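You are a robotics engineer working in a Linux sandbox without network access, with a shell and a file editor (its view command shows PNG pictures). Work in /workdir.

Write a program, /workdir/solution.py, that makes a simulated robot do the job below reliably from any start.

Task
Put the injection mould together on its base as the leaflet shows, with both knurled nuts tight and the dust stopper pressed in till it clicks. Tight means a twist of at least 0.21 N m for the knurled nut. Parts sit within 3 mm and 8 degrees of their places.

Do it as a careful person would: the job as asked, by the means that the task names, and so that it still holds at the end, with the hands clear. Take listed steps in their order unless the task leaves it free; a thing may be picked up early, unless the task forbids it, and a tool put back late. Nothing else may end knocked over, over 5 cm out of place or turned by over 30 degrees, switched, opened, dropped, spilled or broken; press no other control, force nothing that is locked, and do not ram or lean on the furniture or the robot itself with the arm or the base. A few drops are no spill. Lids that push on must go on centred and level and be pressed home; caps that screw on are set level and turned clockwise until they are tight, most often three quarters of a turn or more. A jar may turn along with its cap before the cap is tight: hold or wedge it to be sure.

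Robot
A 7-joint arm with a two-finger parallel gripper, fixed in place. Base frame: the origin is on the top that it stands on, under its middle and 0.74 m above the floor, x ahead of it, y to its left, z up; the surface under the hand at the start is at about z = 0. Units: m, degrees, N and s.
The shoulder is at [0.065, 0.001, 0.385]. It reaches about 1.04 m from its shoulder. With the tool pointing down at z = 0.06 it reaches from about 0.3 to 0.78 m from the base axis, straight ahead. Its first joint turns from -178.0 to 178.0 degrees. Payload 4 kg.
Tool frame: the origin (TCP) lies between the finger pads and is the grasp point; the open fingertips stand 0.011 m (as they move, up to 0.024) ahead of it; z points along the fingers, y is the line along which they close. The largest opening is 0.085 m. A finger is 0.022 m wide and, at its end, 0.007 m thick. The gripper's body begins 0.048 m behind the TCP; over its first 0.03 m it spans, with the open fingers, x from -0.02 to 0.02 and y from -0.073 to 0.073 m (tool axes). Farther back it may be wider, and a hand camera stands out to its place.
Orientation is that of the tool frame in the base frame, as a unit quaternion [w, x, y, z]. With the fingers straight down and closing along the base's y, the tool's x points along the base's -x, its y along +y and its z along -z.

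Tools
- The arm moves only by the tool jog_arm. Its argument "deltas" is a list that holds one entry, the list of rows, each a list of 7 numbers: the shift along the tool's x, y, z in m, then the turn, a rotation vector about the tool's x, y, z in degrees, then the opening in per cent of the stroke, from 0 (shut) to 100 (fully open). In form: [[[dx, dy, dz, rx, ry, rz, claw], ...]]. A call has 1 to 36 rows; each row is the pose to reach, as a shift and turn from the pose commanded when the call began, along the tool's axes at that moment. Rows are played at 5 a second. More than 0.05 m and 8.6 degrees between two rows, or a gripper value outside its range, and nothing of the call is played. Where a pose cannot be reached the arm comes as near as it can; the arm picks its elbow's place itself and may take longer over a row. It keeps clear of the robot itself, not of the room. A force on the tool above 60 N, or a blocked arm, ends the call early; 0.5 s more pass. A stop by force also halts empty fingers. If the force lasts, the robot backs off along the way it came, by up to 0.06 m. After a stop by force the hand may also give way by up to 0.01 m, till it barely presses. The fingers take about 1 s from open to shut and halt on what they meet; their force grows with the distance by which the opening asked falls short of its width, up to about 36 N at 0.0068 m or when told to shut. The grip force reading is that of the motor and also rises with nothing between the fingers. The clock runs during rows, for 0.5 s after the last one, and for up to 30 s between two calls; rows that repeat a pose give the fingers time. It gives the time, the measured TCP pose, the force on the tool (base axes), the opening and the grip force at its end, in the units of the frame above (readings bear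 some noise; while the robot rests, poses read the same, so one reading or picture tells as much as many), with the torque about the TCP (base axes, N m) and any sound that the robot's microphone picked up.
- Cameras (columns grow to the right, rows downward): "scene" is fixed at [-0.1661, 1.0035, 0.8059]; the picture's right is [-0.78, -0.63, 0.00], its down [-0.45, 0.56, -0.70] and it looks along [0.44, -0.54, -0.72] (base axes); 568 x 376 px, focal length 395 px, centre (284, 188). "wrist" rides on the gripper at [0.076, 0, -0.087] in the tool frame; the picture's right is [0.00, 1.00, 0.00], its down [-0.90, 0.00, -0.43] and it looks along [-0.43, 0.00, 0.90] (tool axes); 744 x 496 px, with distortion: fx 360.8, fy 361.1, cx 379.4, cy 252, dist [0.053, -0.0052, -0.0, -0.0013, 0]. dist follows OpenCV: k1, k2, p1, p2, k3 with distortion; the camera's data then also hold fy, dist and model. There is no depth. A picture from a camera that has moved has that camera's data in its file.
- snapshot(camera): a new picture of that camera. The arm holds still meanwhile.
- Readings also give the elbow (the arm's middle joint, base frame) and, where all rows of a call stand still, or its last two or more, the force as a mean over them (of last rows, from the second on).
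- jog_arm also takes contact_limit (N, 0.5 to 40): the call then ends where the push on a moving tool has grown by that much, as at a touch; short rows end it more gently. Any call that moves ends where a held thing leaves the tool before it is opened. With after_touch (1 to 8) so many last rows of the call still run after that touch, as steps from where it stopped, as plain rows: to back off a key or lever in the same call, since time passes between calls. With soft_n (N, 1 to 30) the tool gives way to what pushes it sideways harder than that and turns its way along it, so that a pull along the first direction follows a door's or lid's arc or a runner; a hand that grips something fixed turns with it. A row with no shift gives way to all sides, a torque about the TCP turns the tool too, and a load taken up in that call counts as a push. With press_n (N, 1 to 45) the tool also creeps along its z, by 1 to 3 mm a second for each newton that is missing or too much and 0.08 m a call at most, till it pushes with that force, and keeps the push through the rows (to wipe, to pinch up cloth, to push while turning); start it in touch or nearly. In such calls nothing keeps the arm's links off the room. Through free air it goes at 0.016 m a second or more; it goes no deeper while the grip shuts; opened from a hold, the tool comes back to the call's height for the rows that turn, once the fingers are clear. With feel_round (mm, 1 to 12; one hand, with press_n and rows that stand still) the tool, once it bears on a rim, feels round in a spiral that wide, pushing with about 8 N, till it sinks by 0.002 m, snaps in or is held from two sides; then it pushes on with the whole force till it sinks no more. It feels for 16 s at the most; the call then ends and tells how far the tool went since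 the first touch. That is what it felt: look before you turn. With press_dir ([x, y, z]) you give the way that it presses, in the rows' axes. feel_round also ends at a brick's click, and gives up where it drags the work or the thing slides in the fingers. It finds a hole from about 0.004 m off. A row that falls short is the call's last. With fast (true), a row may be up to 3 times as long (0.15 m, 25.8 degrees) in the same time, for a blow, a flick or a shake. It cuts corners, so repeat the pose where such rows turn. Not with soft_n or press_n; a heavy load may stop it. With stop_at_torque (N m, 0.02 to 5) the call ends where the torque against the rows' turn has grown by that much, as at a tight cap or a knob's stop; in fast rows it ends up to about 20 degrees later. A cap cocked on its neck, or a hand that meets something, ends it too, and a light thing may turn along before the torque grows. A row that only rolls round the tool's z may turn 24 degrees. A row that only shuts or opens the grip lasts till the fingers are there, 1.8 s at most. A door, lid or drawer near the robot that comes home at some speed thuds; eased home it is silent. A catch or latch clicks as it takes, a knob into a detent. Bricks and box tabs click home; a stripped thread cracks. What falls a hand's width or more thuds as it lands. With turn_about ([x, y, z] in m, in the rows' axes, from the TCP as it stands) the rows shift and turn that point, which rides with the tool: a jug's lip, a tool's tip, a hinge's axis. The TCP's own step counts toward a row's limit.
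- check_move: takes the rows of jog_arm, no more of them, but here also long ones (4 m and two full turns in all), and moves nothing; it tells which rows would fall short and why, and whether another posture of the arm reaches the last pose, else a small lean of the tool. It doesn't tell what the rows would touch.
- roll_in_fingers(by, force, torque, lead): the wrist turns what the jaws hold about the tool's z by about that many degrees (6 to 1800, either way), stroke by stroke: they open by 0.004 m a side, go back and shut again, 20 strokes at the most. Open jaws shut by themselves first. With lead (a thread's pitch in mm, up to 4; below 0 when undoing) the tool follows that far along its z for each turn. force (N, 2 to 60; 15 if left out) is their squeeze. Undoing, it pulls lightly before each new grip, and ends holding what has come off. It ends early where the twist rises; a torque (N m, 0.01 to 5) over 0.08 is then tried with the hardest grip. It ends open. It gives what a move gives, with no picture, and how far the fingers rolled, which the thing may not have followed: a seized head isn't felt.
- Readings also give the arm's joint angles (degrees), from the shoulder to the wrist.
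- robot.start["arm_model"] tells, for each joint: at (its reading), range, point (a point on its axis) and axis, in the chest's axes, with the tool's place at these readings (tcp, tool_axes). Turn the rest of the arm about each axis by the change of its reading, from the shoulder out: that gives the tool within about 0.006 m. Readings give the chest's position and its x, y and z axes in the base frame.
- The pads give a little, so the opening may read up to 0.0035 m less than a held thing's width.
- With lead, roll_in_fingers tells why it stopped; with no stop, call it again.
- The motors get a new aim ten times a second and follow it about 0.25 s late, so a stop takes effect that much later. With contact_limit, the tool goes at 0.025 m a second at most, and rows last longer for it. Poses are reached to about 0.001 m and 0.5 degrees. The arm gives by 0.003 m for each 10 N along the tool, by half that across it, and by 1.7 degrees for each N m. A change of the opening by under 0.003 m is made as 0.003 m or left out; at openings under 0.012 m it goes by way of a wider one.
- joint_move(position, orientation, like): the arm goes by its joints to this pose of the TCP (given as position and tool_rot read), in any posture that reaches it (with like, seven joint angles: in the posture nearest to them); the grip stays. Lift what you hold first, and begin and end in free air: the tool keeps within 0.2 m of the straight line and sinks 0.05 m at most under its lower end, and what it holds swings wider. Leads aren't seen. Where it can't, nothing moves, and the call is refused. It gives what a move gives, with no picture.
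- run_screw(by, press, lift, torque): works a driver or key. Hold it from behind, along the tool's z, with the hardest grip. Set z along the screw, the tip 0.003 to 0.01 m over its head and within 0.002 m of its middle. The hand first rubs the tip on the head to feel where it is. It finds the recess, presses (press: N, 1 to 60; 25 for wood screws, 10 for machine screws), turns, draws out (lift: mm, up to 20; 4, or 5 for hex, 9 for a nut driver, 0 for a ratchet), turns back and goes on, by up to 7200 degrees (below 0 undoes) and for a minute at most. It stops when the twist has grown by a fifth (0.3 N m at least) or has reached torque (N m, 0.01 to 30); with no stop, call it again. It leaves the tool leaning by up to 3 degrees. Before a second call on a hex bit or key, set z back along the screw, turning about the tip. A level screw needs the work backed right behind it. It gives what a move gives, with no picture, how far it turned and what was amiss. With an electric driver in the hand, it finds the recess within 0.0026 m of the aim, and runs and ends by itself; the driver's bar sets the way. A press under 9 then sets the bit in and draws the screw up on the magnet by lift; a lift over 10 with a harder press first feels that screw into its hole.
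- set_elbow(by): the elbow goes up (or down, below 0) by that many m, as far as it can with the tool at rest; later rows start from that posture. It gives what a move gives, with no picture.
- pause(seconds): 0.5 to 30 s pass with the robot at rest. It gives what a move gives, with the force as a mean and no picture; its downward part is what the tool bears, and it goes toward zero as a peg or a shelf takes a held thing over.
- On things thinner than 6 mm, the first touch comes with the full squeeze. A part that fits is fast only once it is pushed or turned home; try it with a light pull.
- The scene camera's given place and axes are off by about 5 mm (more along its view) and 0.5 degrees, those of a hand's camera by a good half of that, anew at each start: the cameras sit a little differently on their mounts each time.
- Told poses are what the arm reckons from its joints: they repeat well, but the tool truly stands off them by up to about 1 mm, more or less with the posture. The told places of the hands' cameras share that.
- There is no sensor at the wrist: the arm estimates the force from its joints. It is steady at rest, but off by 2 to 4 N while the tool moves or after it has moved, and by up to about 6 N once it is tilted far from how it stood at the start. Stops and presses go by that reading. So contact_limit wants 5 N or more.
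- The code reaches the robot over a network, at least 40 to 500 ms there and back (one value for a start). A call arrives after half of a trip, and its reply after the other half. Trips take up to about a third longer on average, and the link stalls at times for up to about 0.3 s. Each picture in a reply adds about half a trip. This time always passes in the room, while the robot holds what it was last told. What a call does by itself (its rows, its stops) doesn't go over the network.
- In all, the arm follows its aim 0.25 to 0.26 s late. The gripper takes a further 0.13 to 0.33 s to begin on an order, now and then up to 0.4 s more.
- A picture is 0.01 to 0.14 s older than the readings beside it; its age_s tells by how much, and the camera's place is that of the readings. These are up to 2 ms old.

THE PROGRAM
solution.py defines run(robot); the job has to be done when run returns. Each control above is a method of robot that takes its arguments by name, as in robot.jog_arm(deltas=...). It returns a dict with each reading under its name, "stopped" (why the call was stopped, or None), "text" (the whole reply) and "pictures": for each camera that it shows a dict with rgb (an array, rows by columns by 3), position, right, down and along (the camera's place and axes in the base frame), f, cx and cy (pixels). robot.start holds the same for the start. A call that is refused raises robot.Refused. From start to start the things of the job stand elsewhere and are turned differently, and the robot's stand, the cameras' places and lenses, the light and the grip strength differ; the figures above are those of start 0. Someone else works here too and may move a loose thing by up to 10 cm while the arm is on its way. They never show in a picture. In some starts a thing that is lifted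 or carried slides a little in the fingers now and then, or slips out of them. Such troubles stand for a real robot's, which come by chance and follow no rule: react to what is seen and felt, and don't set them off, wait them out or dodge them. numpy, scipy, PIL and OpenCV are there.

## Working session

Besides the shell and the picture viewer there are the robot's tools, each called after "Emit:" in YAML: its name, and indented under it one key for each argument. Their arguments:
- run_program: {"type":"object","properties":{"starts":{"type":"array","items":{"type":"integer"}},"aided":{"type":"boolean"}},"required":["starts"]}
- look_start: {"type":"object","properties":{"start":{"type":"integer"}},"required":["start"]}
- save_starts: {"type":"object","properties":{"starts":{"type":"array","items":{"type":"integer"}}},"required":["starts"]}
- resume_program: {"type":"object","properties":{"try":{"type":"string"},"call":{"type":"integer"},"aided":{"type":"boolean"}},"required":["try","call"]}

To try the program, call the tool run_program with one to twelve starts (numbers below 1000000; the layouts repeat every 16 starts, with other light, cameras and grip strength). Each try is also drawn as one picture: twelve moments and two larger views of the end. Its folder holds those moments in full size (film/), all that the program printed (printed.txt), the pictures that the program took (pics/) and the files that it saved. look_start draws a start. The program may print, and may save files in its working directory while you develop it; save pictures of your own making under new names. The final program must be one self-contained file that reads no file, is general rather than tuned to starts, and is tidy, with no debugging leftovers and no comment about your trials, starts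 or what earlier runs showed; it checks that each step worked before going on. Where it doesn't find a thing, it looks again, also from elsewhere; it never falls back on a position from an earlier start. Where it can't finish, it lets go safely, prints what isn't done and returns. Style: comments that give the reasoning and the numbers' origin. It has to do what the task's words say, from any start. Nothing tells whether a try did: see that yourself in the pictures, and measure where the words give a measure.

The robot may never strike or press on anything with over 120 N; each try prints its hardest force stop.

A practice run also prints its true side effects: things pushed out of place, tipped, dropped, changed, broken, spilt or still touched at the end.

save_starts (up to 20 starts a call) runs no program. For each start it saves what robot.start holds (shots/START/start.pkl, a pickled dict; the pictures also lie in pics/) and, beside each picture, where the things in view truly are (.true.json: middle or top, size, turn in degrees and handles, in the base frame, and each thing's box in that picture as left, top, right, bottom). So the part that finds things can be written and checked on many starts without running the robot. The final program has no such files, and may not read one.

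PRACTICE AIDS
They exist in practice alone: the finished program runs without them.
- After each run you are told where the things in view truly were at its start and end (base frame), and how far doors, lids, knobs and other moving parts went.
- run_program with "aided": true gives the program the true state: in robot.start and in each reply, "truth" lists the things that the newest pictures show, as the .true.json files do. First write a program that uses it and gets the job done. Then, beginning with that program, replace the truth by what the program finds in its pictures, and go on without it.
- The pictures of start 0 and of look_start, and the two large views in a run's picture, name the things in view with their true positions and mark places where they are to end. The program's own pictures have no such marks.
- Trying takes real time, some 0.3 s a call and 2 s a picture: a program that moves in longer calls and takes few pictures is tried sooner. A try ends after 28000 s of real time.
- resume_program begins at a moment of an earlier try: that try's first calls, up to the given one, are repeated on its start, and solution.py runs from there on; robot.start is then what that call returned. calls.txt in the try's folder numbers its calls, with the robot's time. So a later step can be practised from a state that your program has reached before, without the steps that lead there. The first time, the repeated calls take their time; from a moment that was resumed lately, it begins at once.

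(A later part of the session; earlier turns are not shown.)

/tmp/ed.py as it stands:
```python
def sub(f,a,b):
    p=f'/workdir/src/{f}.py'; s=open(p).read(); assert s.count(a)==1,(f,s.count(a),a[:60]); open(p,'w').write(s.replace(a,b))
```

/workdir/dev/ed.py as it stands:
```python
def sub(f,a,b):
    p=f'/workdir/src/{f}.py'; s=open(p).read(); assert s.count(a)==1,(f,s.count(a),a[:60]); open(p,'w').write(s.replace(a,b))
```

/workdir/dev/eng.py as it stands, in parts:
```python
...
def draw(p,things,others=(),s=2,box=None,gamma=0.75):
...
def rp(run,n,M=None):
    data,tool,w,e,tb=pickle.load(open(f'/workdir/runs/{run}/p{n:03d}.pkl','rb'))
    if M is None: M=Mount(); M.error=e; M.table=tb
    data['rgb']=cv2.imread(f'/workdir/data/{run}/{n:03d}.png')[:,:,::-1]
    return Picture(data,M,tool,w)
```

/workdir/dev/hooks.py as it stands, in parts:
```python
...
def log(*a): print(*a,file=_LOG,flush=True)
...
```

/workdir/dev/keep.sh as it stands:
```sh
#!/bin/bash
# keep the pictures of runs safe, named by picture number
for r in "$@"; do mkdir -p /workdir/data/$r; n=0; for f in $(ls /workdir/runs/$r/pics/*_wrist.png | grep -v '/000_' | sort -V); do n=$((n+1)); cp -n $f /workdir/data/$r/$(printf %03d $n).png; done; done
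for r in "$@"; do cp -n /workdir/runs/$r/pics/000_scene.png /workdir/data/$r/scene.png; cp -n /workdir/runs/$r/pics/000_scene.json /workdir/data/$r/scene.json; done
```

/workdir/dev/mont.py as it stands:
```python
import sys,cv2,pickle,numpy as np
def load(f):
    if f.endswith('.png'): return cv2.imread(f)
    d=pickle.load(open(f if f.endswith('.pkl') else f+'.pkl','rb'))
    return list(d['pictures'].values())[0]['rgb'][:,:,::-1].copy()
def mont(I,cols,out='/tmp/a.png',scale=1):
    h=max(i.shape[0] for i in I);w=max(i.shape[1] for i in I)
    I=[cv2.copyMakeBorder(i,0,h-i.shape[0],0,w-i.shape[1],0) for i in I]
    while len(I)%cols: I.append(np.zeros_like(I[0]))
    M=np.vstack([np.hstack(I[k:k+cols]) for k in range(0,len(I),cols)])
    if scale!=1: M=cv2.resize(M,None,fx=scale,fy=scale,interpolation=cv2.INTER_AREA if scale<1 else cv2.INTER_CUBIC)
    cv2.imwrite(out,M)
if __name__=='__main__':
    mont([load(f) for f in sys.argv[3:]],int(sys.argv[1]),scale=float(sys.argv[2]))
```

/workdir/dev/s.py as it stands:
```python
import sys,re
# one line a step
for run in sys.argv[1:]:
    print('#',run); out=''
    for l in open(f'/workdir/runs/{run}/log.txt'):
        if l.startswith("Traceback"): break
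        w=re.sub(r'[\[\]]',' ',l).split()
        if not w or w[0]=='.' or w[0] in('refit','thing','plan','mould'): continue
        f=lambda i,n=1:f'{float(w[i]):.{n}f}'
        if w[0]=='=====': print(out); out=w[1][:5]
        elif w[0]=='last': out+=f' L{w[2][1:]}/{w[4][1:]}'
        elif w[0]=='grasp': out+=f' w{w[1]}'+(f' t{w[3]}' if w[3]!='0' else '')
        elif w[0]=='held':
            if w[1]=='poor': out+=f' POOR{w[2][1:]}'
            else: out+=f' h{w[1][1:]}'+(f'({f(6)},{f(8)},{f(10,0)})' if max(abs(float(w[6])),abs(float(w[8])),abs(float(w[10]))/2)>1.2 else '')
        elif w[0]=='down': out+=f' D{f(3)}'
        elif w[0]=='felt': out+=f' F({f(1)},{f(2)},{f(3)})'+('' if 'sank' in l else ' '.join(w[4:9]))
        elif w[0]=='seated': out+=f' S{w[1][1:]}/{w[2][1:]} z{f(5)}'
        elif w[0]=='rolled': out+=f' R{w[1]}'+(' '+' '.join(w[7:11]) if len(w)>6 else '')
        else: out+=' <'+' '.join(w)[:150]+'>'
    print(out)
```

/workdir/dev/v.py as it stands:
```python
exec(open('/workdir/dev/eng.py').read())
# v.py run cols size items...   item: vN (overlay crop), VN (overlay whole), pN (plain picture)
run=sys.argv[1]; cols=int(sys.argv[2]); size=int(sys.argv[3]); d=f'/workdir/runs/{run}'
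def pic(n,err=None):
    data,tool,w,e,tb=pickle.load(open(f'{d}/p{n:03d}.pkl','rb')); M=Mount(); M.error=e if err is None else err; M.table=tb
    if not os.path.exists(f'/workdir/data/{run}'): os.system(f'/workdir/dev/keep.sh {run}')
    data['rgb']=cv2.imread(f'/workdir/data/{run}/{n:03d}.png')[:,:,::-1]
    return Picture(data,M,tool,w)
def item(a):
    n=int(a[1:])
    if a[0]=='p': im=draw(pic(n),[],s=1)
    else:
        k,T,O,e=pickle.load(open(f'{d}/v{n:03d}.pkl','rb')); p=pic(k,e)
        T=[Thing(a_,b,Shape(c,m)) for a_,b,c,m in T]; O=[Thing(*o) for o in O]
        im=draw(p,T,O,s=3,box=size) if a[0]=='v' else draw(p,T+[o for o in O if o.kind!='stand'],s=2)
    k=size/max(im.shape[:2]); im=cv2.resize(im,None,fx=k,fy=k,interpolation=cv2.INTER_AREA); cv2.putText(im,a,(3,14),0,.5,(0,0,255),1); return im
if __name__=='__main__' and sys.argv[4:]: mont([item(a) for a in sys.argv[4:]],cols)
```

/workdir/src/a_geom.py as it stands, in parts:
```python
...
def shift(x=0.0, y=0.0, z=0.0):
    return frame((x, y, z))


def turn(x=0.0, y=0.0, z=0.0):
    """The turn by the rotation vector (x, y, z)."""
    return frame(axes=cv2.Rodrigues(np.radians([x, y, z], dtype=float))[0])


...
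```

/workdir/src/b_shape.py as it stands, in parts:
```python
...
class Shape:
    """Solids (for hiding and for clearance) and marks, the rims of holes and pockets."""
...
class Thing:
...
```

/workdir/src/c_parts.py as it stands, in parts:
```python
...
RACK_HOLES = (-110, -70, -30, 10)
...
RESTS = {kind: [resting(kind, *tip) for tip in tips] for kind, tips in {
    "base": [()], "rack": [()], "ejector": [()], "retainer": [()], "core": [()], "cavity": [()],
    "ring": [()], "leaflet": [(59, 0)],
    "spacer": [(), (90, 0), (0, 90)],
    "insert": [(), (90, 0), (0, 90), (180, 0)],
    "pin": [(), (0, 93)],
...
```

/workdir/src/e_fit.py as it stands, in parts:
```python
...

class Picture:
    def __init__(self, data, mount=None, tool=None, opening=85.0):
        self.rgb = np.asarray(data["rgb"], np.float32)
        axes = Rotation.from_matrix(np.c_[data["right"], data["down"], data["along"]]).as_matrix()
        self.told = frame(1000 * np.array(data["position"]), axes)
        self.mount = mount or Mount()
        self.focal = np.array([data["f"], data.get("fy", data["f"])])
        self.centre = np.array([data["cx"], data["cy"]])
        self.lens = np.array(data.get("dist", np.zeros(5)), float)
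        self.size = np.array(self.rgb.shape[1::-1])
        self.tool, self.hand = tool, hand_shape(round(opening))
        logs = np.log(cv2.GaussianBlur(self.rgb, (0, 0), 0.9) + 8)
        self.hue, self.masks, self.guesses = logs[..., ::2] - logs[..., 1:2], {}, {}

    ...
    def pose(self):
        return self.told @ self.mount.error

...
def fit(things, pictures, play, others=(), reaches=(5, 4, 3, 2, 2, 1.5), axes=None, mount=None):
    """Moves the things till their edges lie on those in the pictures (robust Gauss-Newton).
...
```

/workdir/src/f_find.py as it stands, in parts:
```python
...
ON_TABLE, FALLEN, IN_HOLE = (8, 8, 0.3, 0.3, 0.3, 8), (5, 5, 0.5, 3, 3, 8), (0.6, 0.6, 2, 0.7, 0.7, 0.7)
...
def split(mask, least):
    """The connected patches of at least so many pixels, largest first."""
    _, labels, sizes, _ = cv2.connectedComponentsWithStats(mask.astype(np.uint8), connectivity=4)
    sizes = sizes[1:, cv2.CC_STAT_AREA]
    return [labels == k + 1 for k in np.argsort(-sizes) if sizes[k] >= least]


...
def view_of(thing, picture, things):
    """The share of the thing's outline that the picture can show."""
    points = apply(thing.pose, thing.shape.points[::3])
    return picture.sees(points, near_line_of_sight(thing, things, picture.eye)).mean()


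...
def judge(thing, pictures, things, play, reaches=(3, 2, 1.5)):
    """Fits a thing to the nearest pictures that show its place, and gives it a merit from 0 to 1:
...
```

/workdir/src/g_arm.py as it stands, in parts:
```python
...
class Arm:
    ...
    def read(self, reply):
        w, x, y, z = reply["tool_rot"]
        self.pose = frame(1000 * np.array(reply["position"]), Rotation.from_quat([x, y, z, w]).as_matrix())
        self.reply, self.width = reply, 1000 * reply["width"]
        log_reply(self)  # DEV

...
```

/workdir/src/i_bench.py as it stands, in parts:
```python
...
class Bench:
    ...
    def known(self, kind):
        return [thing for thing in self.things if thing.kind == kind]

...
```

```bash
cd /workdir; dev/keep.sh 019_start0 019_start2 019_start4 019_start8; sed -i "s/elif w\[0\]=='last': out+=f' L{w\[2\]\[1:\]}\/{w\[4\]\[1:\]}'/elif w[0]=='last': out+=f' L{w[4][1:]}'+(f'@{w[2]}' if float(w[2])<.4 else '')/" dev/s.py; python dev/s.py 019_start0 019_start2 019_start4 019_start8 | sed -E 's/<hole[^>]*>/<hole>/g' | cut -c1-900
```

```text
# 019_start0
 <hole> <hole> <hole> <hole> <calibrated 0.88 0.84 0.89 0.63 0.83 0.82>
space L.7 w55.9 t30 h.67 h.75 <set down -1.0 spacer 5.3 627.6 25.0 yaw 90 tilt 0 m 0.75> L.83 w55.9 h.78 h.88 h.9 D0.3 S.82/.93 z-0.6
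space L.75 w26.0 t38 h.76 <!! trouble the spacer slipped from the fingers 28.5 638.6 120.4 168.0> <search spacer 30. 649. 84. pictures to 30> <searched 'spacer 81.0 653.6 27.8 yaw -9 tilt 90 m 0.54'> L.78 w26.0 t53 h.82 <untangle 80.7, 70.4, -56.5, 75.5, -93.5, -77.6, 175.3 None> <!! trouble it found no way there; nothing moved -73.7 459.4 350.4 227.4> <untangle 79.5, 78.8, -31.2, 43.9, -169.6, -92.2, 141.9 None> <!! trouble it found no way there; nothing moved 70.1 477. 350.2 238.2> <!! trouble the spacer slipped from the fingers -33.2 487.2 94.8 244.0> <untangle 96.2, 35.8, -5.9, 94.4, -175.6, -51.1, -175.2 None> <search spacer -24. 472. 66. pictures to 36> <searched 'spacer -32.8 523.2 28.1 yaw -153 tilt 90 m 0.66'> L.66 w26.0 t45 h.76 h.88 <set down 0.1 spacer -33.8 532.0 26.1 yaw -60 tilt 0 m 0.88> L.88 w55.9 <!! trouble the spacer slipped from the fingers -33. 532.5 110.3 369.1> <s
eject L.87 w55.9 h.89 h.86 h.84 D0.3 S.87/.75 z0.2
pin L.68 w6.0 h.64 h.74 h.71 D0.3 S.59/.41 z-0.5
pin L.67 w6.0 h.66 h.75 h.75 D-0.2 S.79/.41 z-0.5
pin L.68 w6.0 h.65 h.72 h.73 D-0.1 S.56/.41 z-0.1
pin L.7 w6.0 h.66 h.78 h.73 D1.1 S.77/.41 z0.3
retai L.84 w55.9 h.85 h.82 h.76 D0.2 S.78/.7 z0.1
sprin L.72 w16.0 h.77 h.76 h.74 D0.1 S.86/.88 z0.4
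sprin L.56 w14.8 t37 h.74 h.75 <set down 0.6 spring 420.3 -0.2 15.1 yaw 0 tilt 0 m 0.75> L.72 w14.8 h.77 h.69 h.71 D0.3 S.81/.53 z0.1
core L.84 w55.9 h.8 h.74 h.76 D0.1 S.85/.97 z0.5
inser L.71 w34.8 t8 h.8 h.79 h.81 D10.4 F(-0.6,0.2,-0.4) S.65/.71 z0.4
inser L.61 w34.8 h.74 h.72 h.74 D9.8 F(0.6,-0.7,-0.1) S.79/.71 z1.7
cavit L.89 w55.9 h.89 h.9 h.88 D0.1 S.89/.98 z0.4
nut L.68 w29.6 h.67 h.67 h.69 D6.7 <started 6.5 6.5> S.78/.0 z6.2 R4.5 R2.2 R1.2 the twist at the R1.1 the twist at the S.83/.56 z-0.5
nut L.74 w29.6 t45 h.66 h.75 <set down 0.1 nut 415.0 63.0 8.1 yaw 15 tilt 0 m 0.75> L.68 w29.6 h.65 h.64 h.64 D7.5 <started 7.0 7.0> S.76/.0 z6.3 R3.7 R1.1 R-0.2 the twist at the R-0.4 the twist at the S.8/.56 z-0.4
bush L.68 w24.0 h.68 h.73 h.8 D0.5 S.84/.35 z-0.3
ring L.68 w51.7 h.65 h.85 h.87 D0.3 S.9/.0 z0.1
stopp L.55 w22.8 t10 POOR.22 h.48(8.0,4.1,-39) POOR.31 h.31 POOR.29 h.37(-3.0,-0.9,-9) D6.2 F(10.6,-5.1,2.3) POOR.37 h.5(-6.3,-3.5,-2) <set down 5.7 stopper 344.9 493.7 15.7 yaw -30 tilt 0 m 0.50> L.31 w20.4 POOR.29 h.77(-8.7,1.4,-29) h.74 h.73 D6.8 F(1.0,-1.1,4.7) F(2.4,-1.7,2.8) S.22/.86 z3.3 <search stopper 237. 422. 131. pictures to 172> <searched> <!! trouble there is no stopper in sight -38. 553.9 339.6 1804.3> <searched> <!! trouble there is no stopper in sight -36.9 553.9 340.3 1831.3> <searched> <!! trouble there is no stopper in sight -37.6 554.2 340.1 1855.0> <searched> <!! trouble there is no stopper in sight -37.5 554.2 339.9 1879.4> <searched> <!! trouble there is no stopper in sight -37.3 554.4 340.2 1905.3> <searched> <!! trouble there is no stopper in sight -38.5 554.1 340.3 1928.4> <searched> <!! trouble there is no stopper in sight -37.8 553.6 340.5 1952.4>
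# 019_start2
 <hole> <hole> <hole> <hole> <calibrated 0.86 0.85 0.61 0.79 0.87 0.77>
space L.89 w56.0 h.88 h.84 h.87 D0.7 S.82/.93 z-0.1
space L.77 w56.0 t30 h.82 h.76 h.73 D0.2 S.71/.94 z-0.1
eject <hooked 6.84 0.28 0.79> <search ejector 849. 207. 6. pictures to 30> <searched 'ejector 815.7 209.1 6.2 yaw 74 tilt 0 m 0.86'> L.83 w56.0 t30 h.76 h.83 <set down 0.4 ejector 570.4 0.5 6.4 yaw 0 tilt 0 m 0.83> L.9 w56.0 h.89 h.81 h.79 D0.1 S.84/.75 z0.0
pin L.67 w6.1 h.67 h.66(1.3,0.1,-0) h.64 D1.2 S.58/.41 z0.3
pin L.68 w6.1 h.66 h.75 h.72 D-0.6 S.78/.41 z-0.4
pin L.69 w6.1 h.72 h.7 h.65 D0.1 S.55/.41 z-0.2
pin L.61 w6.1 h.71 h.73 h.65 D-0.1 S.8/.41 z-0.0
retai L.87 w56.0 h.7 h.73(-1.4,0.2,-7) POOR.27 h.77(-1.7,-3.0,-16) D41.2 F(4.0,0.2,40.5) <!! trouble there is no room to put down the retainer 464.6 128. 103.1 488.9> <!! trouble there is no room to put down the retainer 463.9 128.6 162.9 501.8> <!! trouble there is no room to put down the retainer 464.5 128.6 222.7 515.8> <!! trouble there is no room to put down the retainer 464.7 129.4 282.5 529.6> <!! trouble there is no room to put down the retainer 464.6 129.4 282.3 541.7> <!! trouble there is no room to put down the retainer 464.6 129.4 282.3 553.1> <!! trouble there is no room to put down the retainer 464.6 129.4 282.3 564.3>
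# 019_start4
 <hole> <hole> <hole> <hole> <calibrated 0.79 0.81 0.7 0.68 0.82 0.53>
space L.72 w56.0 h.81 h.68 h.64 D-0.1 S.48/.93 z-0.6
space L.79 w56.0 t15 <!! trouble the spacer slipped from the fingers 229.2 49.5 109.7 120.3> <search spacer 225. 49. 76. pictures to 25> <searched 'spacer 224.3 48.4 26.0 yaw 10 tilt 0 m 0.69'> L.77 w56.0 t15 h.89 POOR.61 h.61 h.64 D-0.1 S.8/.93 z-0.2
eject L.83 w56.0 h.83 POOR.19 h.81(0.2,6.3,-1) h.81 D-0.3 S.82/.77 z-0.1
pin L.56 w6.1 POOR.58 h.58 h.69 h.68 D0.3 S.67/.41 z0.5
pin L.56 w6.1 POOR.57 h.57 h.65 POOR.61 h.61 D-0.0 S.71/.41 z0.2
pin L.56 w6.1 POOR.59 h.59 POOR.61 h.61 h.65 D-0.6 S.62/.41 z0.2
pin L.6 w6.1 h.62 h.62 POOR.61 h.61 D-0.1 S.75/.41 z-0.7
retai <!! trouble the retainer is no longer there 336.7 113.7 92.4 438.2> <search retainer 337. 114. 5. pictures to 66> <searched 'retainer 395.7 114.0 4.8 yaw 168 tilt 0 m 0.68'> L.81 w56.0 h.72 h.74 h.73 D-0.1 S.78/.55 z-0.5
sprin L.68 w16.0 h.68 h.63 POOR.62 h.62 D0.2 S.77/.59 z0.3
sprin L.66 w15.6 h.76 h.68 h.7 D0.3 S.81/.88 z1.3
core L.71 w56.0 t8 h.66 h.71 h.72 D0.4 S.76/.97 z0.6
inser L.65 w34.8 h.8 h.63 h.68 D8.8 F(-1.2,0.4,-1.0) S.71/.71 z1.0
inser L.61 w35.2 h.66 h.66 h.67 D9.0 F(-0.4,-0.5,-1.6) S.79/.71 z0.4
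cavit L.84 w56.0 h.82 h.85 h.82 D0.5 S.83/.98 z0.3
nut L.66 w30.0 POOR.57 h.57 h.66 h.69 D6.2 <started 5.4 5.4> S.61/.0 z6.3 R3.6 R1.7 R1.6 the twist at the R1.5 the twist at the S.65/.56 z-0.8
nut L.6 w29.6 t7 POOR.58 h.58 POOR.59 h.59 <set down -0.5 nut 651.8 -215.5 7.5 yaw -15 tilt 0 m 0.59> L.63 w29.6 h.63 POOR.61 h.61 h.63 D7.2 <started 6.9 6.9> S.67/.0 z6.7 R4.1 R2.6 R1.1 the twist at the R1.1 the twist at the S.68/.56 z-0.6
bush L.76 w26.0 h.74 h.82 h.82 D0.1 S.83/.85 z0.5
ring L.79 w52.1 t15 h.7 h.8 h.79 D5.5 F(-0.0,1.4,-2.0) S.88/.0 z1.3
stopp L.63 w19.9 t15 POOR.61 h.7(-2.2,1.6,-2) <!! trouble the stopper slipped from the fingers 531.2 -180.4 182. 1437.2> <search stopper 537. -181. 152. pictures to 144> <searched 'stopper 587.2 -170.0 10.0 yaw -180 tilt 180 m 0.54'> L.5 w19.6 t39 POOR.56 h.73(-1.9,3.6,0) h.7 <set down -4.4 stopper 624.0 -205.8 5.5 yaw 150 tilt 90 m 0.70> L.83 w19.6 t37 h.77 POOR.5 h.79(-1.4,10.1,12) h.75 D-2.7 S.68/.86 z0.5 <untangle -26.0, 31.7, -10.7, 106.6, -171.7, -42.2, 172.4 None> <pressed True -1.4 -10.4, 4.7, 46.1> S.66/.38 z-0.9
# 019_start8
 <hole> <hole> <calibrated 0.71 0.69 0.66 0.74 0.61 0.46>
space L.6 w56.1 h.68 h.65 POOR.59 h.59 D-0.5 S.43/.93 z-0.4
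space L.6 w56.1 h.63 h.64 h.65 D-0.2 S.66/.9 z-0.4
eject L.7 w56.1 h.72 h.69 h.65 D3.6 F(-0.6,-0.2,2.3) S.72/.79 z0.3
pin L.49 w5.9 POOR.53 h.53 POOR.59 h.59 POOR.57 h.57 D0.3 S.54/.41 z0.7
pin <search pin 454. -106. 64. pictures to 41> <gone pin 709.2 -120.7 48.7 yaw -20 tilt 0 m 0.32> <searched> <!! trouble there is no pin in sight 303.3 -507.2 340.7 346.5> <search pin 709. -121. 49. pictures to 54> <hole> <hole> <hole> <searched 'pin 596.8 -80.0 48.4 yaw -20 tilt 0 m 0.49', 'pin 634.5 -93.5 48.8 yaw -20 tilt 0 m 0.46', 'pin 709.8 -120.6 48.6 yaw -20 tilt 0 m 0.45'> L.5 w5.9 POOR.56 h.56 POOR.56 h.62(-4.0,11.7,3) POOR.61 h.61 D-3.4 POOR.47 h.47 POOR.49 h.49 D-3.0 S.18/.41 z-0.1 <search pin 439. -121. 61. pictures to 65> <searched 'pin 597.1 -79.9 48.4 yaw -20 tilt 0 m 0.38', 'pin 709.6 -120.6 48.6 yaw -20 tilt 0 m 0.45', 'pin 793.1 -585.8 4.8 yaw -137 tilt 93 m 0.41'> L.62 w5.9 <!! trouble the pin slipped from the fingers 596.9 -80.6 116.7 543.1> <search pin 597. -81. 68. pictures to 80> <hole> <searched 'pin 709.7 -120.6 48.6 yaw -20 tilt 0 m 0.47', 'pin 793.1 -585.8 4.8
```

```bash
cd /workdir && cat > dev/d.sh <<'E'
#!/bin/bash
# d.sh run from-pattern nth lines : detailed log
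grep -v '^      \. miss' /workdir/runs/$1/log.txt | awk -v p="$2" -v n=$3 '$0~p{c++} c>=n' | grep -v "${5:-refit}" | head -$4 | sed -E 's/ T \[[^]]*\]//; s/; the commanded.*//; s/stopped in row [0-9]+: the force on the tool changed.*/STOP/' | tr -s ' ' | uniq | cut -c1-150
E
chmod +x dev/d.sh; dev/d.sh 019_start8 '===== pin' 1 95 'refit\|\. t '
```

```text
===== pin (-20, -11, 26)
 plan pin 672.0 -106.7 48.6 yaw -20 tilt 0 m 0.56 (array([621.12, -9.88, 97.44, -0.02, -0.02, 5. ]), 6, 18)
 . picture 33
 . view 22
 plan pin 672.0 -107.2 48.6 yaw -20 tilt 0 m 0.47 (array([621.12, -9.94, 97.44, 0.01, -0.03, 5.06]), 6, 18)
 . picture 34
 last look 0.41 0 0.49
 grasp 5.9 tilt 0
 . picture 35
 held poor 0.53
 held 0.53 [ 0.33 0.01 85.87] moved [-0.18 0.01 -0.01] [ 0.01 -0.21 0. ]
 . view 23
 . picture 36
 held poor 0.59
 held 0.59 [ 0.48 0.07 85.86] moved [ 0.15 0.06 -0.01] [ 0.01 0.17 -0. ]
 . view 24
 mould 0.58 [ 0.36 -0.13 -0.11] [-0.02 -0.09 0.02]
 . view 25
 . picture 37
 held poor 0.57
 held 0.57 [ 0.22 0.46 85.85] moved [-0.26 0.4 -0.01] [ 0.01 -0. 0. ]
 . view 26
 mould 0.58 [ 0.37 0.21 -0.1 ] [-0.03 -0.08 -0.04]
 . view 27
 down [-0.42 0.01 0.35] False
 . picture 38
 mould 0.57 [ 0.25 0.08 -0.35] [-0.01 -0.03 0.07]
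 . view 28
 seated 0.54 0.41 [ 0.08 -0.05 0.69]
===== pin (-20, 11, 26)
 . picture 39
 . picture 40
 . picture 41
 search pin [ 454. -106. 64.] pictures to 41 []
 gone pin 709.2 -120.7 48.7 yaw -20 tilt 0 m 0.32
 . picture 42
 . picture 43
 . picture 44
 . picture 45
 . picture 46
 . picture 47
 . picture 48
 . picture 49
 . picture 50
 . picture 51
 searched []
!! trouble there is no pin in sight [ 303.3 -507.2 340.7] 346.5
 . picture 52
 . picture 53
 . picture 54
 search pin [ 709. -121. 49.] pictures to 54 []
 hole pin 596.8 -80.0 48.4 yaw -20 tilt 0 m 0.49
 hole pin 634.5 -93.5 48.8 yaw -20 tilt 0 m 0.46
 hole pin 709.8 -120.6 48.6 yaw -20 tilt 0 m 0.45
 searched ['pin 596.8 -80.0 48.4 yaw -20 tilt 0 m 0.49', 'pin 634.5 -93.5 48.8 yaw -20 tilt 0 m 0.46', 'pin 709.8 -120.6 48.6 yaw -20 tilt 0 m 0.45']
 plan pin 634.5 -93.5 48.8 yaw -20 tilt 0 m 0.46 (array([583.14, -9.3 , 97.56, 0.09, 0.17, 4.44]), 6, 18)
 . picture 55
 . view 29
 plan pin 634.4 -93.3 48.8 yaw -20 tilt 0 m 0.51 (array([582.85, -9.26, 97.56, 0.06, 0.15, 4.4 ]), 6, 18)
 . picture 56
 last look 0.41 0 0.5
 grasp 5.9 tilt 0
 . picture 57
 held poor 0.56
 held 0.56 [ 1.35 0.41 86.74] moved [0.47 0.41 0. ] [-0.08 0.06 0. ]
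 . view 30
 . picture 58
 held poor 0.56
 held 0.62 [-2.63 0.41 98.39] moved [-3.98 -0. 11.65] [ 0.01 3. -0. ]
 . view 31
 mould 0.51 [-0.02 0.2 -0.19] [-0.01 -0.02 0.08]
 . view 32
 . picture 59
 held poor 0.61
 held 0.61 [-2.78 0.17 98.37] moved [-0.15 -0.24 -0.03] [-0.04 0.26 0.01]
 . view 33
 mould 0.53 [ 0.24 0.39 -0.29] [-0. -0.05 0.04]
 . view 34
 down [-0.41 0.26 -3.35] False
 . picture 60
 held poor 0.47
 held 0.47 [-2.66 0.58 98.35] moved [ 0.12 0.4 -0.02] [-0.08 0.2 0.01]
 . view 35
 mould 0.53 [ 0.29 0.13 -0.03] [-0.01 -0.01 0.09]
 . view 36
 . picture 61
 held poor 0.49
 held 0.49 [-2.9 0.39 98.37] moved [-0.23 -0.18 0.03] [-0. -0.42 0. ]
 . view 37
 mould 0.52 [ 0.38 -0.19 0.06] [ 0. -0.03 0.09]
 . view 38
 down [ 0.69 0.47 -2.98] False
 . picture 62
 mould 0.54 [-0.02 0.02 -0.14] [ 0. -0. 0.05]
 . view 39
```

```bash
cd /workdir && python dev/v.py 019_start8 3 500 p33 v23 p58 v31 p54 p41
```

```text
(no output)
```

View /tmp/a.png

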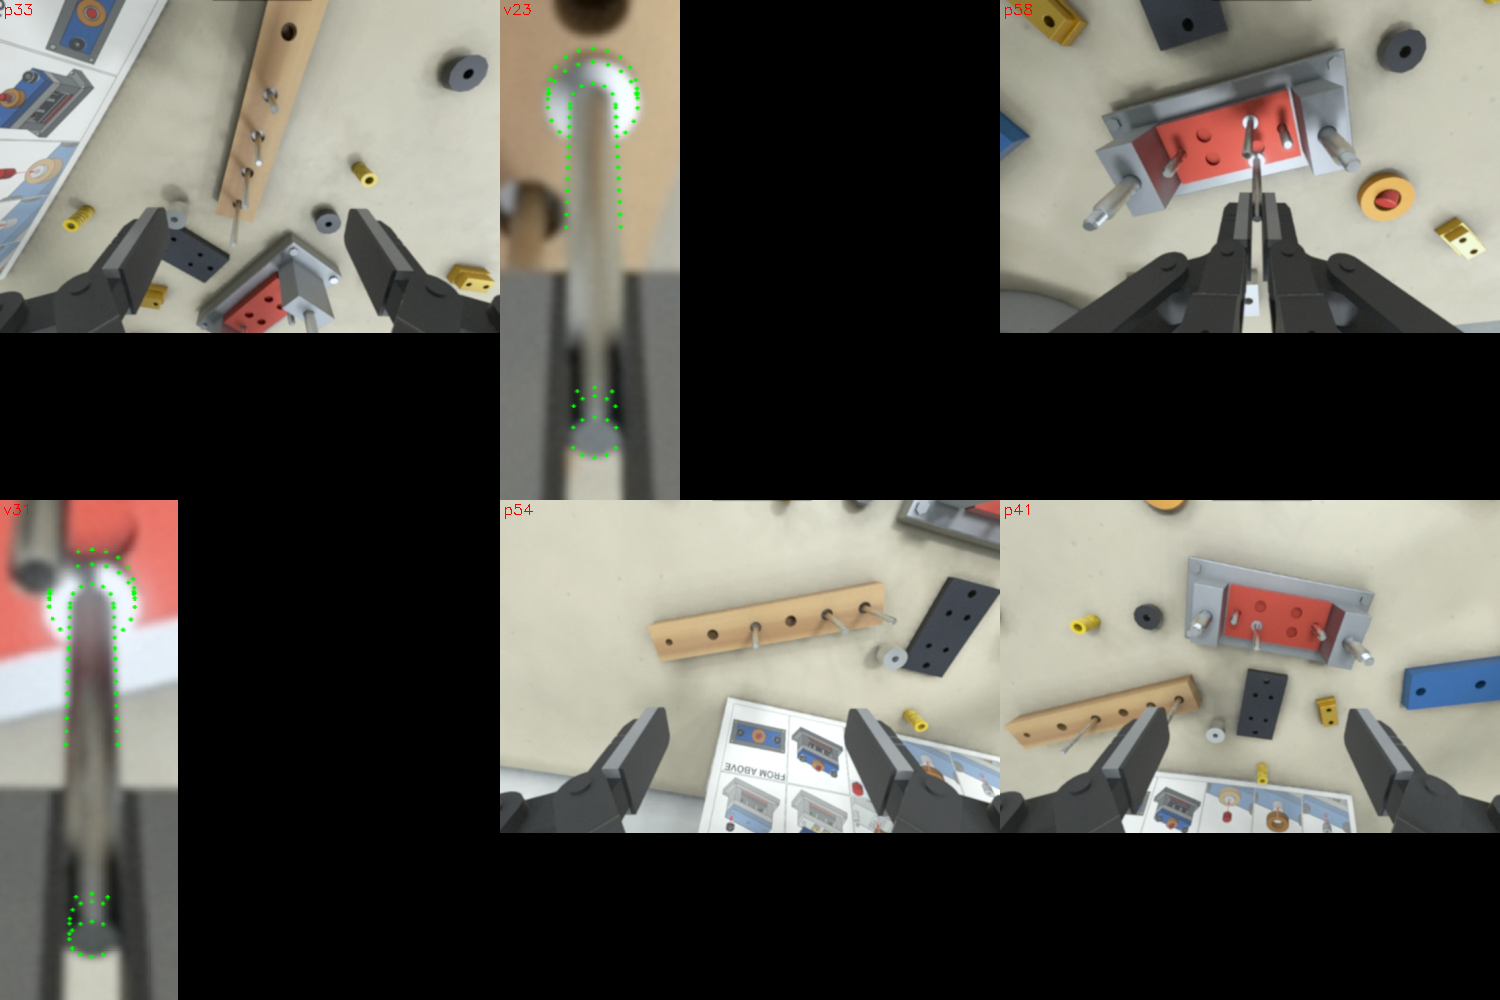

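```bash
cd /workdir && cat > dev/b1.py <<'E'
exec(open('/workdir/dev/eng.py').read())
def blur(rgb):
    g=rgb.astype(np.float32).mean(2)
    def slope(s):
        h=cv2.GaussianBlur(g,(0,0),s) if s else g
        return np.hypot(cv2.Sobel(h,-1,1,0),cv2.Sobel(h,-1,0,1))/8
    a,b=slope(0.0),slope(2.0)
    top=(b>np.percentile(b,97))
    k=np.ones((3,3),np.uint8)
    r=np.percentile((cv2.dilate(a,k)/cv2.dilate(b,k))[top],50)
    noise=1.48*np.median(np.abs(g-cv2.GaussianBlur(g,(0,0),2.0)))
    return 2/np.sqrt(r*r-1),noise,np.median(g)
if __name__=='__main__':
  R=[]
  for s in range(36):
    d=pickle.load(open(f'shots/{s}/start.pkl','rb')); R.append((*blur(np.asarray(d['pictures']['wrist']['rgb'])),s))
  print(' | '.join(f'{s}: {a:.2f} n{b:.1f} l{c:.0f}' for a,b,c,s in sorted(R)))
  for run in ('019_start0','019_start2','019_start4','019_start8'):
    print(run,[round(float(blur(rp(run,n).rgb)[0]),2) for n in (1,3,5,7,12,20,30)])
E
OMP_NUM_THREADS=1 python dev/b1.py
```

```text
20: 0.70 n1.5 l168 | 5: 0.71 n1.8 l147 | 0: 0.73 n0.9 l152 | 25: 0.77 n2.3 l125 | 14: 0.78 n1.9 l146 | 7: 0.79 n1.6 l153 | 13: 0.79 n3.0 l156 | 6: 0.80 n2.3 l116 | 22: 0.80 n2.6 l169 | 19: 0.80 n1.6 l172 | 35: 0.81 n1.1 l117 | 12: 0.81 n2.3 l131 | 15: 0.82 n1.7 l145 | 1: 0.83 n1.5 l144 | 2: 0.84 n1.4 l150 | 26: 0.84 n1.8 l130 | 28: 0.85 n1.9 l141 | 31: 0.86 n2.3 l148 | 10: 0.86 n1.5 l137 | 32: 0.89 n2.0 l141 | 17: 0.90 n2.4 l131 | 23: 0.91 n2.0 l144 | 18: 0.94 n1.8 l151 | 34: 0.96 n2.4 l145 | 33: 0.97 n1.8 l154 | 9: 0.98 n1.0 l148 | 4: 0.99 n2.1 l152 | 21: 1.00 n1.6 l139 | 3: 1.02 n1.2 l136 | 29: 1.02 n1.7 l147 | 24: 1.03 n1.0 l139 | 30: 1.05 n1.1 l133 | 16: 1.10 n0.9 l137 | 27: 1.16 n2.3 l143 | 8: 1.20 n1.5 l160 | 11: 1.30 n1.7 l151
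019_start0 [0.74, 0.74, 0.75, 0.7, 0.76, 0.75, 0.74]
019_start2 [0.85, 0.84, 0.88, 0.8, 0.86, 0.85, 0.88]
019_start4 [0.98, 1.0, 1.03, 0.93, 1.01, 1.03, 1.01]
019_start8 [1.31, 1.29, 1.25, 1.24, 1.28, 1.3, 1.29]
```

```bash
cd /workdir && cat dev/m9.py; python - <<'E'
exec(open('/workdir/dev/ed.py').read())
sub('e_fit','''class Picture:
    def __init__(self, data, mount=None, tool=None, opening=85.0):
        self.rgb = np.asarray(data["rgb"], np.float32)
''','''def sharpened(rgb):
    """Cameras blur by 0.7 to 1.3 pixels. All are brought near the sharpest, so that one set of
    thresholds does. The blur shows in how much 2 pixels more of it flatten the strongest edges."""
    steep, flat = (cv2.dilate(np.hypot(cv2.Sobel(grey, -1, 1, 0), cv2.Sobel(grey, -1, 0, 1)), None)
                   for grey in (rgb.mean(2), cv2.GaussianBlur(rgb.mean(2), (0, 0), 2)))
    ratio = np.median((steep / (flat + 1e-3))[flat >= np.percentile(flat, 97)])
    excess = np.clip(4 / max(ratio ** 2 - 1, 1) - 0.75 ** 2, 0, 1.2)
    return np.maximum(rgb + GAIN * excess * (rgb - cv2.GaussianBlur(rgb, (0, 0), 1.2)), 0)
GAIN=1.4

class Picture:
    def __init__(self, data, mount=None, tool=None, opening=85.0):
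        plain = np.asarray(data["rgb"], np.float32)
        self.rgb = sharpened(plain)
''')
sub('e_fit','logs = np.log(cv2.GaussianBlur(self.rgb, (0, 0), 0.9) + 8)','logs = np.log(cv2.GaussianBlur(plain, (0, 0), 0.9) + 8)')
sub('e_fit','excess * (rgb - cv2.GaussianBlur(rgb, (0, 0), 1.2)), 0)','float(excess) * (rgb - cv2.GaussianBlur(rgb, (0, 0), 1.2)), 0)')
E
cat > dev/b2.py <<'E'
exec(open('/workdir/dev/b1.py').read().split("if __name__")[0])
rng=np.random.default_rng(0)
for run,views in (('019_start8',range(1,30)),('019_start4',range(1,30)),('019_start0',range(1,45))):
  for GAIN in (0,1,1.6,2.4) if run[-1]!='0' else (0,):
    Q={};F=[]
    for n in views:
        k,TT,O,e=pickle.load(open(f'runs/{run}/v{n:03d}.pkl','rb')); p=rp(run,k)
        a,b,c,m=TT[0]; t=Thing(a,b,Shape(c,m)); O=[Thing(*o) for o in O if np.abs(o[1]-b).max()>.01]
        Q.setdefault(a,[]).append(fit([t],[p],(1,1,.3,.3,.3,1),O,(3,2,1.5))[0])
        if a in('pin','spacer'):
          for _ in range(4):
            t=Thing(a,shift(*rng.choice([-14,-9,9,14],2),0)@b); F.append(fit([t],[p],(1,1,.3,.3,.3,1),O,(3,2,1.5))[0])
    print(run,GAIN,round(blur(p.rgb)[0],2),{k:round(float(np.mean(v)),2) for k,v in Q.items()},'false',np.percentile(F,[50,90,100]))
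E
OMP_NUM_THREADS=1 python dev/b2.py
```

```text
exec(open('/workdir/dev/eng.py').read())
if os.environ.get('V'):
    def DBG(t,*a): print('      ',desc(t),np.round(a,2))
def log(*a): pass
for run in sys.argv[1:]:
    s=int(run.split('start')[1]); t0=time.time(); M=Mount(); P=[rp(run,n,M) for n in range(1,11)]
    if os.path.exists(f'shots/{s}/start.pkl'): S=Picture(pickle.load(open(f'shots/{s}/start.pkl','rb'))['pictures']['scene'])
    else:
        d=json.load(open(f'data/{run}/scene.json')); d['rgb']=cv2.imread(f'data/{run}/scene.png')[:,:,::-1]; S=Picture(d)
    b=Bench(); b.set_leaflet(S); b.take_stock(S,P)
    print(run,round(time.time()-t0),'s',{k:n for k,m in COUNTS.items() if (n:=len(b.known(k)))!=m},'pins',[round(float(t.merit),2) for t in b.known('pin')],[desc(t) for t in b.things if t.kind in COLOUR_OF and t.kind!='pin' and (t.merit<0.55 or t.lean>5)])
019_start8 0 1.24 {'spacer': 0.61, 'base': 0.53, 'ejector': 0.7, 'pin': 0.53} false [0.05 0.15 0.33]
019_start8 1 1.02 {'spacer': 0.68, 'base': 0.6, 'ejector': 0.74, 'pin': 0.59} false [0.08 0.27 0.41]
019_start8 1.6 0.94 {'spacer': 0.7, 'base': 0.63, 'ejector': 0.76, 'pin': 0.61} false [0.11 0.28 0.39]
019_start8 2.4 0.86 {'spacer': 0.73, 'base': 0.66, 'ejector': 0.78, 'pin': 0.63} false [0.16 0.36 0.43]
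019_start4 0 1.0 {'spacer': 0.7, 'base': 0.57, 'ejector': 0.82, 'pin': 0.65} false [0.08 0.21 0.4 ]
019_start4 1 0.88 {'spacer': 0.74, 'base': 0.61, 'ejector': 0.85, 'pin': 0.67} false [0.11 0.22 0.44]
019_start4 1.6 0.83 {'spacer': 0.76, 'base': 0.63, 'ejector': 0.86, 'pin': 0.68} false [0.13 0.24 0.43]
019_start4 2.4 0.77 {'spacer': 0.78, 'base': 0.65, 'ejector': 0.87, 'pin': 0.69} false [0.16 0.26 0.49]
019_start0 0 0.76 {'spacer': 0.79, 'base': 0.64, 'ejector': 0.87, 'pin': 0.69} false [0.06 0.21 0.36]
```

```bash
cd /workdir && python - <<'E'
exec(open('/workdir/dev/ed.py').read())
sub('e_fit','GAIN * float(excess)','1.4 * float(excess)')
sub('e_fit','GAIN=1.4\n','\n')
E
cat >> dev/m9.py <<'E'
    r=b.known('rack')[0]; O=[t for t in b.things if t.kind!='pin']
    print('   holes',[round(float(judge(Thing('pin',r.pose@shift(sd*x,0,10)),P,O,IN_HOLE)),2) for sd in (1,-1) for x in RACK_HOLES],'empty',[round(float(judge(Thing('pin',r.pose@shift(x,0,10)),P,O,IN_HOLE)),2) for x in (60,112,-60,-112)])
E
(OMP_NUM_THREADS=1 python dev/m9.py 019_start8 019_start0 019_start2 017_start1 > /tmp/o1 &  OMP_NUM_THREADS=1 python dev/m9.py 019_start4 017_start5 015_start3 015_start7 > /tmp/o2; wait; cat /tmp/o1 /tmp/o2)
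dev/d.sh 019_start8 'searched' 2 40 'refit\|\. t \|view\|mould' | tail -32
```

```text
019_start8 16 s {'pin': 2} pins [0.64, 0.62] ['stopper    452.6 -265.9   9.9 yaw     0 tilt    0 m 0.43']
   holes [0.0, 0.0, 0.64, 0.62, 0.1, 0.08, 0.1, 0.1] empty [0.13, 0.1, 0.0, 0.0]
019_start0 13 s {} pins [0.64, 0.61, 0.56, 0.56] ['stopper    206.2  297.8   9.9 yaw    63 tilt   90 m 0.59']
   holes [0.56, 0.56, 0.61, 0.64, 0.07, 0.07, 0.05, 0.06] empty [0.08, 0.1, 0.27, 0.5]
019_start2 13 s {} pins [0.63, 0.61, 0.6, 0.59] ['rack       339.6 -137.6  12.1 yaw  -128 tilt    0 m 0.50', 'stopper    373.6   33.7  10.2 yaw  -180 tilt  179 m 0.67']
   holes [0.6, 0.59, 0.63, 0.61, 0.08, 0.07, 0.14, 0.2] empty [0.09, 0.1, 0.22, 0.57]
017_start1 9 s {} pins [0.63, 0.62, 0.58, 0.51] []
   holes [0.63, 0.62, 0.58, 0.51, 0.06, 0.04, 0.1, 0.16] empty [0.07, 0.06, 0.11, 0.61]
019_start4 15 s {} pins [0.58, 0.54, 0.52, 0.51] []
   holes [0.58, 0.54, 0.51, 0.52, 0.09, 0.12, 0.2, 0.21] empty [0.11, 0.1, 0.14, 0.51]
017_start5 12 s {} pins [0.65, 0.64, 0.63, 0.56] []
   holes [0.65, 0.63, 0.64, 0.56, 0.07, 0.03, 0.1, 0.12] empty [0.04, 0.06, 0.13, 0.62]
015_start3 13 s {} pins [0.77, 0.66, 0.6, 0.56] []
   holes [0.66, 0.77, 0.6, 0.56, 0.09, 0.05, 0.07, 0.11] empty [0.08, 0.11, 0.12, 0.48]
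015_start7 10 s {} pins [0.58, 0.56, 0.55, 0.55] []
   holes [0.58, 0.55, 0.55, 0.56, 0.09, 0.14, 0.11, 0.15] empty [0.07, 0.08, 0.11, 0.5]
 held poor 0.56
 held 0.56 [ 1.35 0.41 86.74] moved [0.47 0.41 0. ] [-0.08 0.06 0. ]
 . picture 58
 held poor 0.56
 held 0.62 [-2.63 0.41 98.39] moved [-3.98 -0. 11.65] [ 0.01 3. -0. ]
 . picture 59
 held poor 0.61
 held 0.61 [-2.78 0.17 98.37] moved [-0.15 -0.24 -0.03] [-0.04 0.26 0.01]
 down [-0.41 0.26 -3.35] False
 . picture 60
 held poor 0.47
 held 0.47 [-2.66 0.58 98.35] moved [ 0.12 0.4 -0.02] [-0.08 0.2 0.01]
 . picture 61
 held poor 0.49
 held 0.49 [-2.9 0.39 98.37] moved [-0.23 -0.18 0.03] [-0. -0.42 0. ]
 down [ 0.69 0.47 -2.98] False
 . picture 62
 seated 0.18 0.41 [ 0.19 0.21 -0.15]
 . picture 63
 . picture 64
 . picture 65
 search pin [ 439. -121. 61.] pictures to 65 []
 . picture 66
 . picture 67
 . picture 68
 . picture 69
 . picture 70
 . picture 71
 . picture 72
 . picture 73
 . picture 74
 . picture 75
```

```bash
cd /workdir && cat > /tmp/t.py <<'E'
import sys; sys.argv=['x','019_start8']
exec(open('/workdir/dev/m9.py').read())
for x in RACK_HOLES:
    t=Thing('pin',r.pose@shift(x,0,10)); print(t.middle,[round(view_of(t,p,O),2) for p in P],[round(view_of(t,p,[]),2) for p in P])
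k,TT,O2,e=pickle.load(open('runs/019_start8/v039.pkl','rb'))
ims=[draw(rp('019_start8',n),[Thing('pin',shift(793.1,-585.8)@turn(z=43)@RESTS['pin'][1])],s=1) for n in (66,67,73,74,75,76)]
mont([cv2.resize(i,None,fx=.55,fy=.55,interpolation=cv2.INTER_AREA) for i in ims],3)
E
OMP_NUM_THREADS=1 python /tmp/t.py | tail -4; python dev/s.py 019_start8 | tail -1 | cut -c850-2500
```

```text
[597.08 -79.69  48.43] [np.float64(0.0), np.float64(0.0), np.float64(0.0), np.float64(0.0), np.float64(0.0), np.float64(0.0), np.float64(0.0), np.float64(0.0), np.float64(0.0), np.float64(0.0)] [np.float64(0.0), np.float64(0.0), np.float64(0.0), np.float64(0.59), np.float64(0.0), np.float64(0.0), np.float64(0.59), np.float64(0.59), np.float64(0.0), np.float64(0.0)]
[634.7  -93.29  48.41] [np.float64(0.0), np.float64(0.0), np.float64(0.0), np.float64(0.0), np.float64(0.0), np.float64(0.0), np.float64(0.0), np.float64(0.0), np.float64(0.0), np.float64(0.0)] [np.float64(0.0), np.float64(0.0), np.float64(0.0), np.float64(0.0), np.float64(0.0), np.float64(0.0), np.float64(0.59), np.float64(0.31), np.float64(0.0), np.float64(0.0)]
[ 672.32 -106.88   48.4 ] [np.float64(0.0), np.float64(0.0), np.float64(0.0), np.float64(0.0), np.float64(0.0), np.float64(0.0), np.float64(0.41), np.float64(0.41), np.float64(0.0), np.float64(0.0)] [np.float64(0.0), np.float64(0.0), np.float64(0.0), np.float64(0.0), np.float64(0.0), np.float64(0.0), np.float64(1.0), np.float64(0.79), np.float64(0.0), np.float64(0.0)]
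[ 709.94 -120.47   48.38] [np.float64(0.0), np.float64(0.0), np.float64(0.0), np.float64(0.0), np.float64(0.0), np.float64(0.0), np.float64(0.41), np.float64(0.41), np.float64(0.0), np.float64(0.0)] [np.float64(0.0), np.float64(0.0), np.float64(0.0), np.float64(0.0), np.float64(0.0), np.float64(0.03), np.float64(1.0), np.float64(1.0), np.float64(0.0), np.float64(0.0)]
pin slipped from the fingers 596.9 -80.6 116.7 543.1> <search pin 597. -81. 68. pictures to 80> <hole pin 597.0 -79.7 48.5 yaw -20 tilt 0 m 0.52> <searched 'pin 709.7 -120.6 48.6 yaw -20 tilt 0 m 0.47', 'pin 793.1 -585.8 4.8 yaw -137 tilt 93 m 0.41', 'pin 597.0 -79.7 48.5 yaw -20 tilt 0 m 0.52'> L.57 w5.9 POOR.56 h.56 POOR.56 h.56 POOR.55 h.55 D13.1 F(2.0,-0.8,11.3) F(3.6,0.8,9.8) F(6.4,1.8,7.7) POOR.19 h.52(-14.6,15.2,-0) POOR.46 h.6(29.2,22.3,9) D-3.0 POOR.26 h.46(-41.5,4.1,-27) POOR.41 h.52(-51.2,-19.0,-19) D7.5 F(-9.1,1.9,-10.8) <!! trouble the pin slipped from the fingers 341.8 -262.3 193.6 750.4> <untangle -49.1, 24.2, -7.9, 113.4, -175.4, -42.4, 175.4 None> <search pin 340. -262. 98. pictures to 92> <searched 'pin 709.7 -120.6 48.6 yaw -20 tilt 0 m 0.47', 'pin 793.1 -585.8 4.8 yaw -137 tilt 93 m 0.41'> L.5 w5.9 POOR.56 h.56 POOR.61 h.61 POOR.57 h.57 D14.5 F(4.1,-2.6,8.0) F(7.9,-3.7,7.9) POOR.45 h.6(7.2,10.5,13) POOR.28 h.59(4.0,8.4,-7) D-3.0 POOR.17 h.53(-29.7,-3.8,-11) POOR.55 h.55 D-2.7 S.11/.41 z-0.6 <search pin 439. -121. 61. pictures to 115> <searched 'pin 793.1 -585.8 4.8 yaw -137 tilt 93 m 0.41', 'pin 349.3 -219.1 4.8 yaw 117 tilt 94 m 0.34'> <ends 0.27 0.27> <ends 0.36 0.23> <ends 0.44 0.26> L.44 w5.9 t3 POOR.36 h.51(-15.3,-8.5,14) <!! trouble there is no room to put down the pin 360.3 -234.6 77.4 1046.9> <!! trouble there is no room to put down the pin 360.4 -234.7 137.9 1059.5> <!! trouble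 there is no room to put down the pin 360.1 -234.7 198.1 1065.8> <!! trouble there is no room to put down the pin 360.5 -234.8 258.2 1072.0>
```

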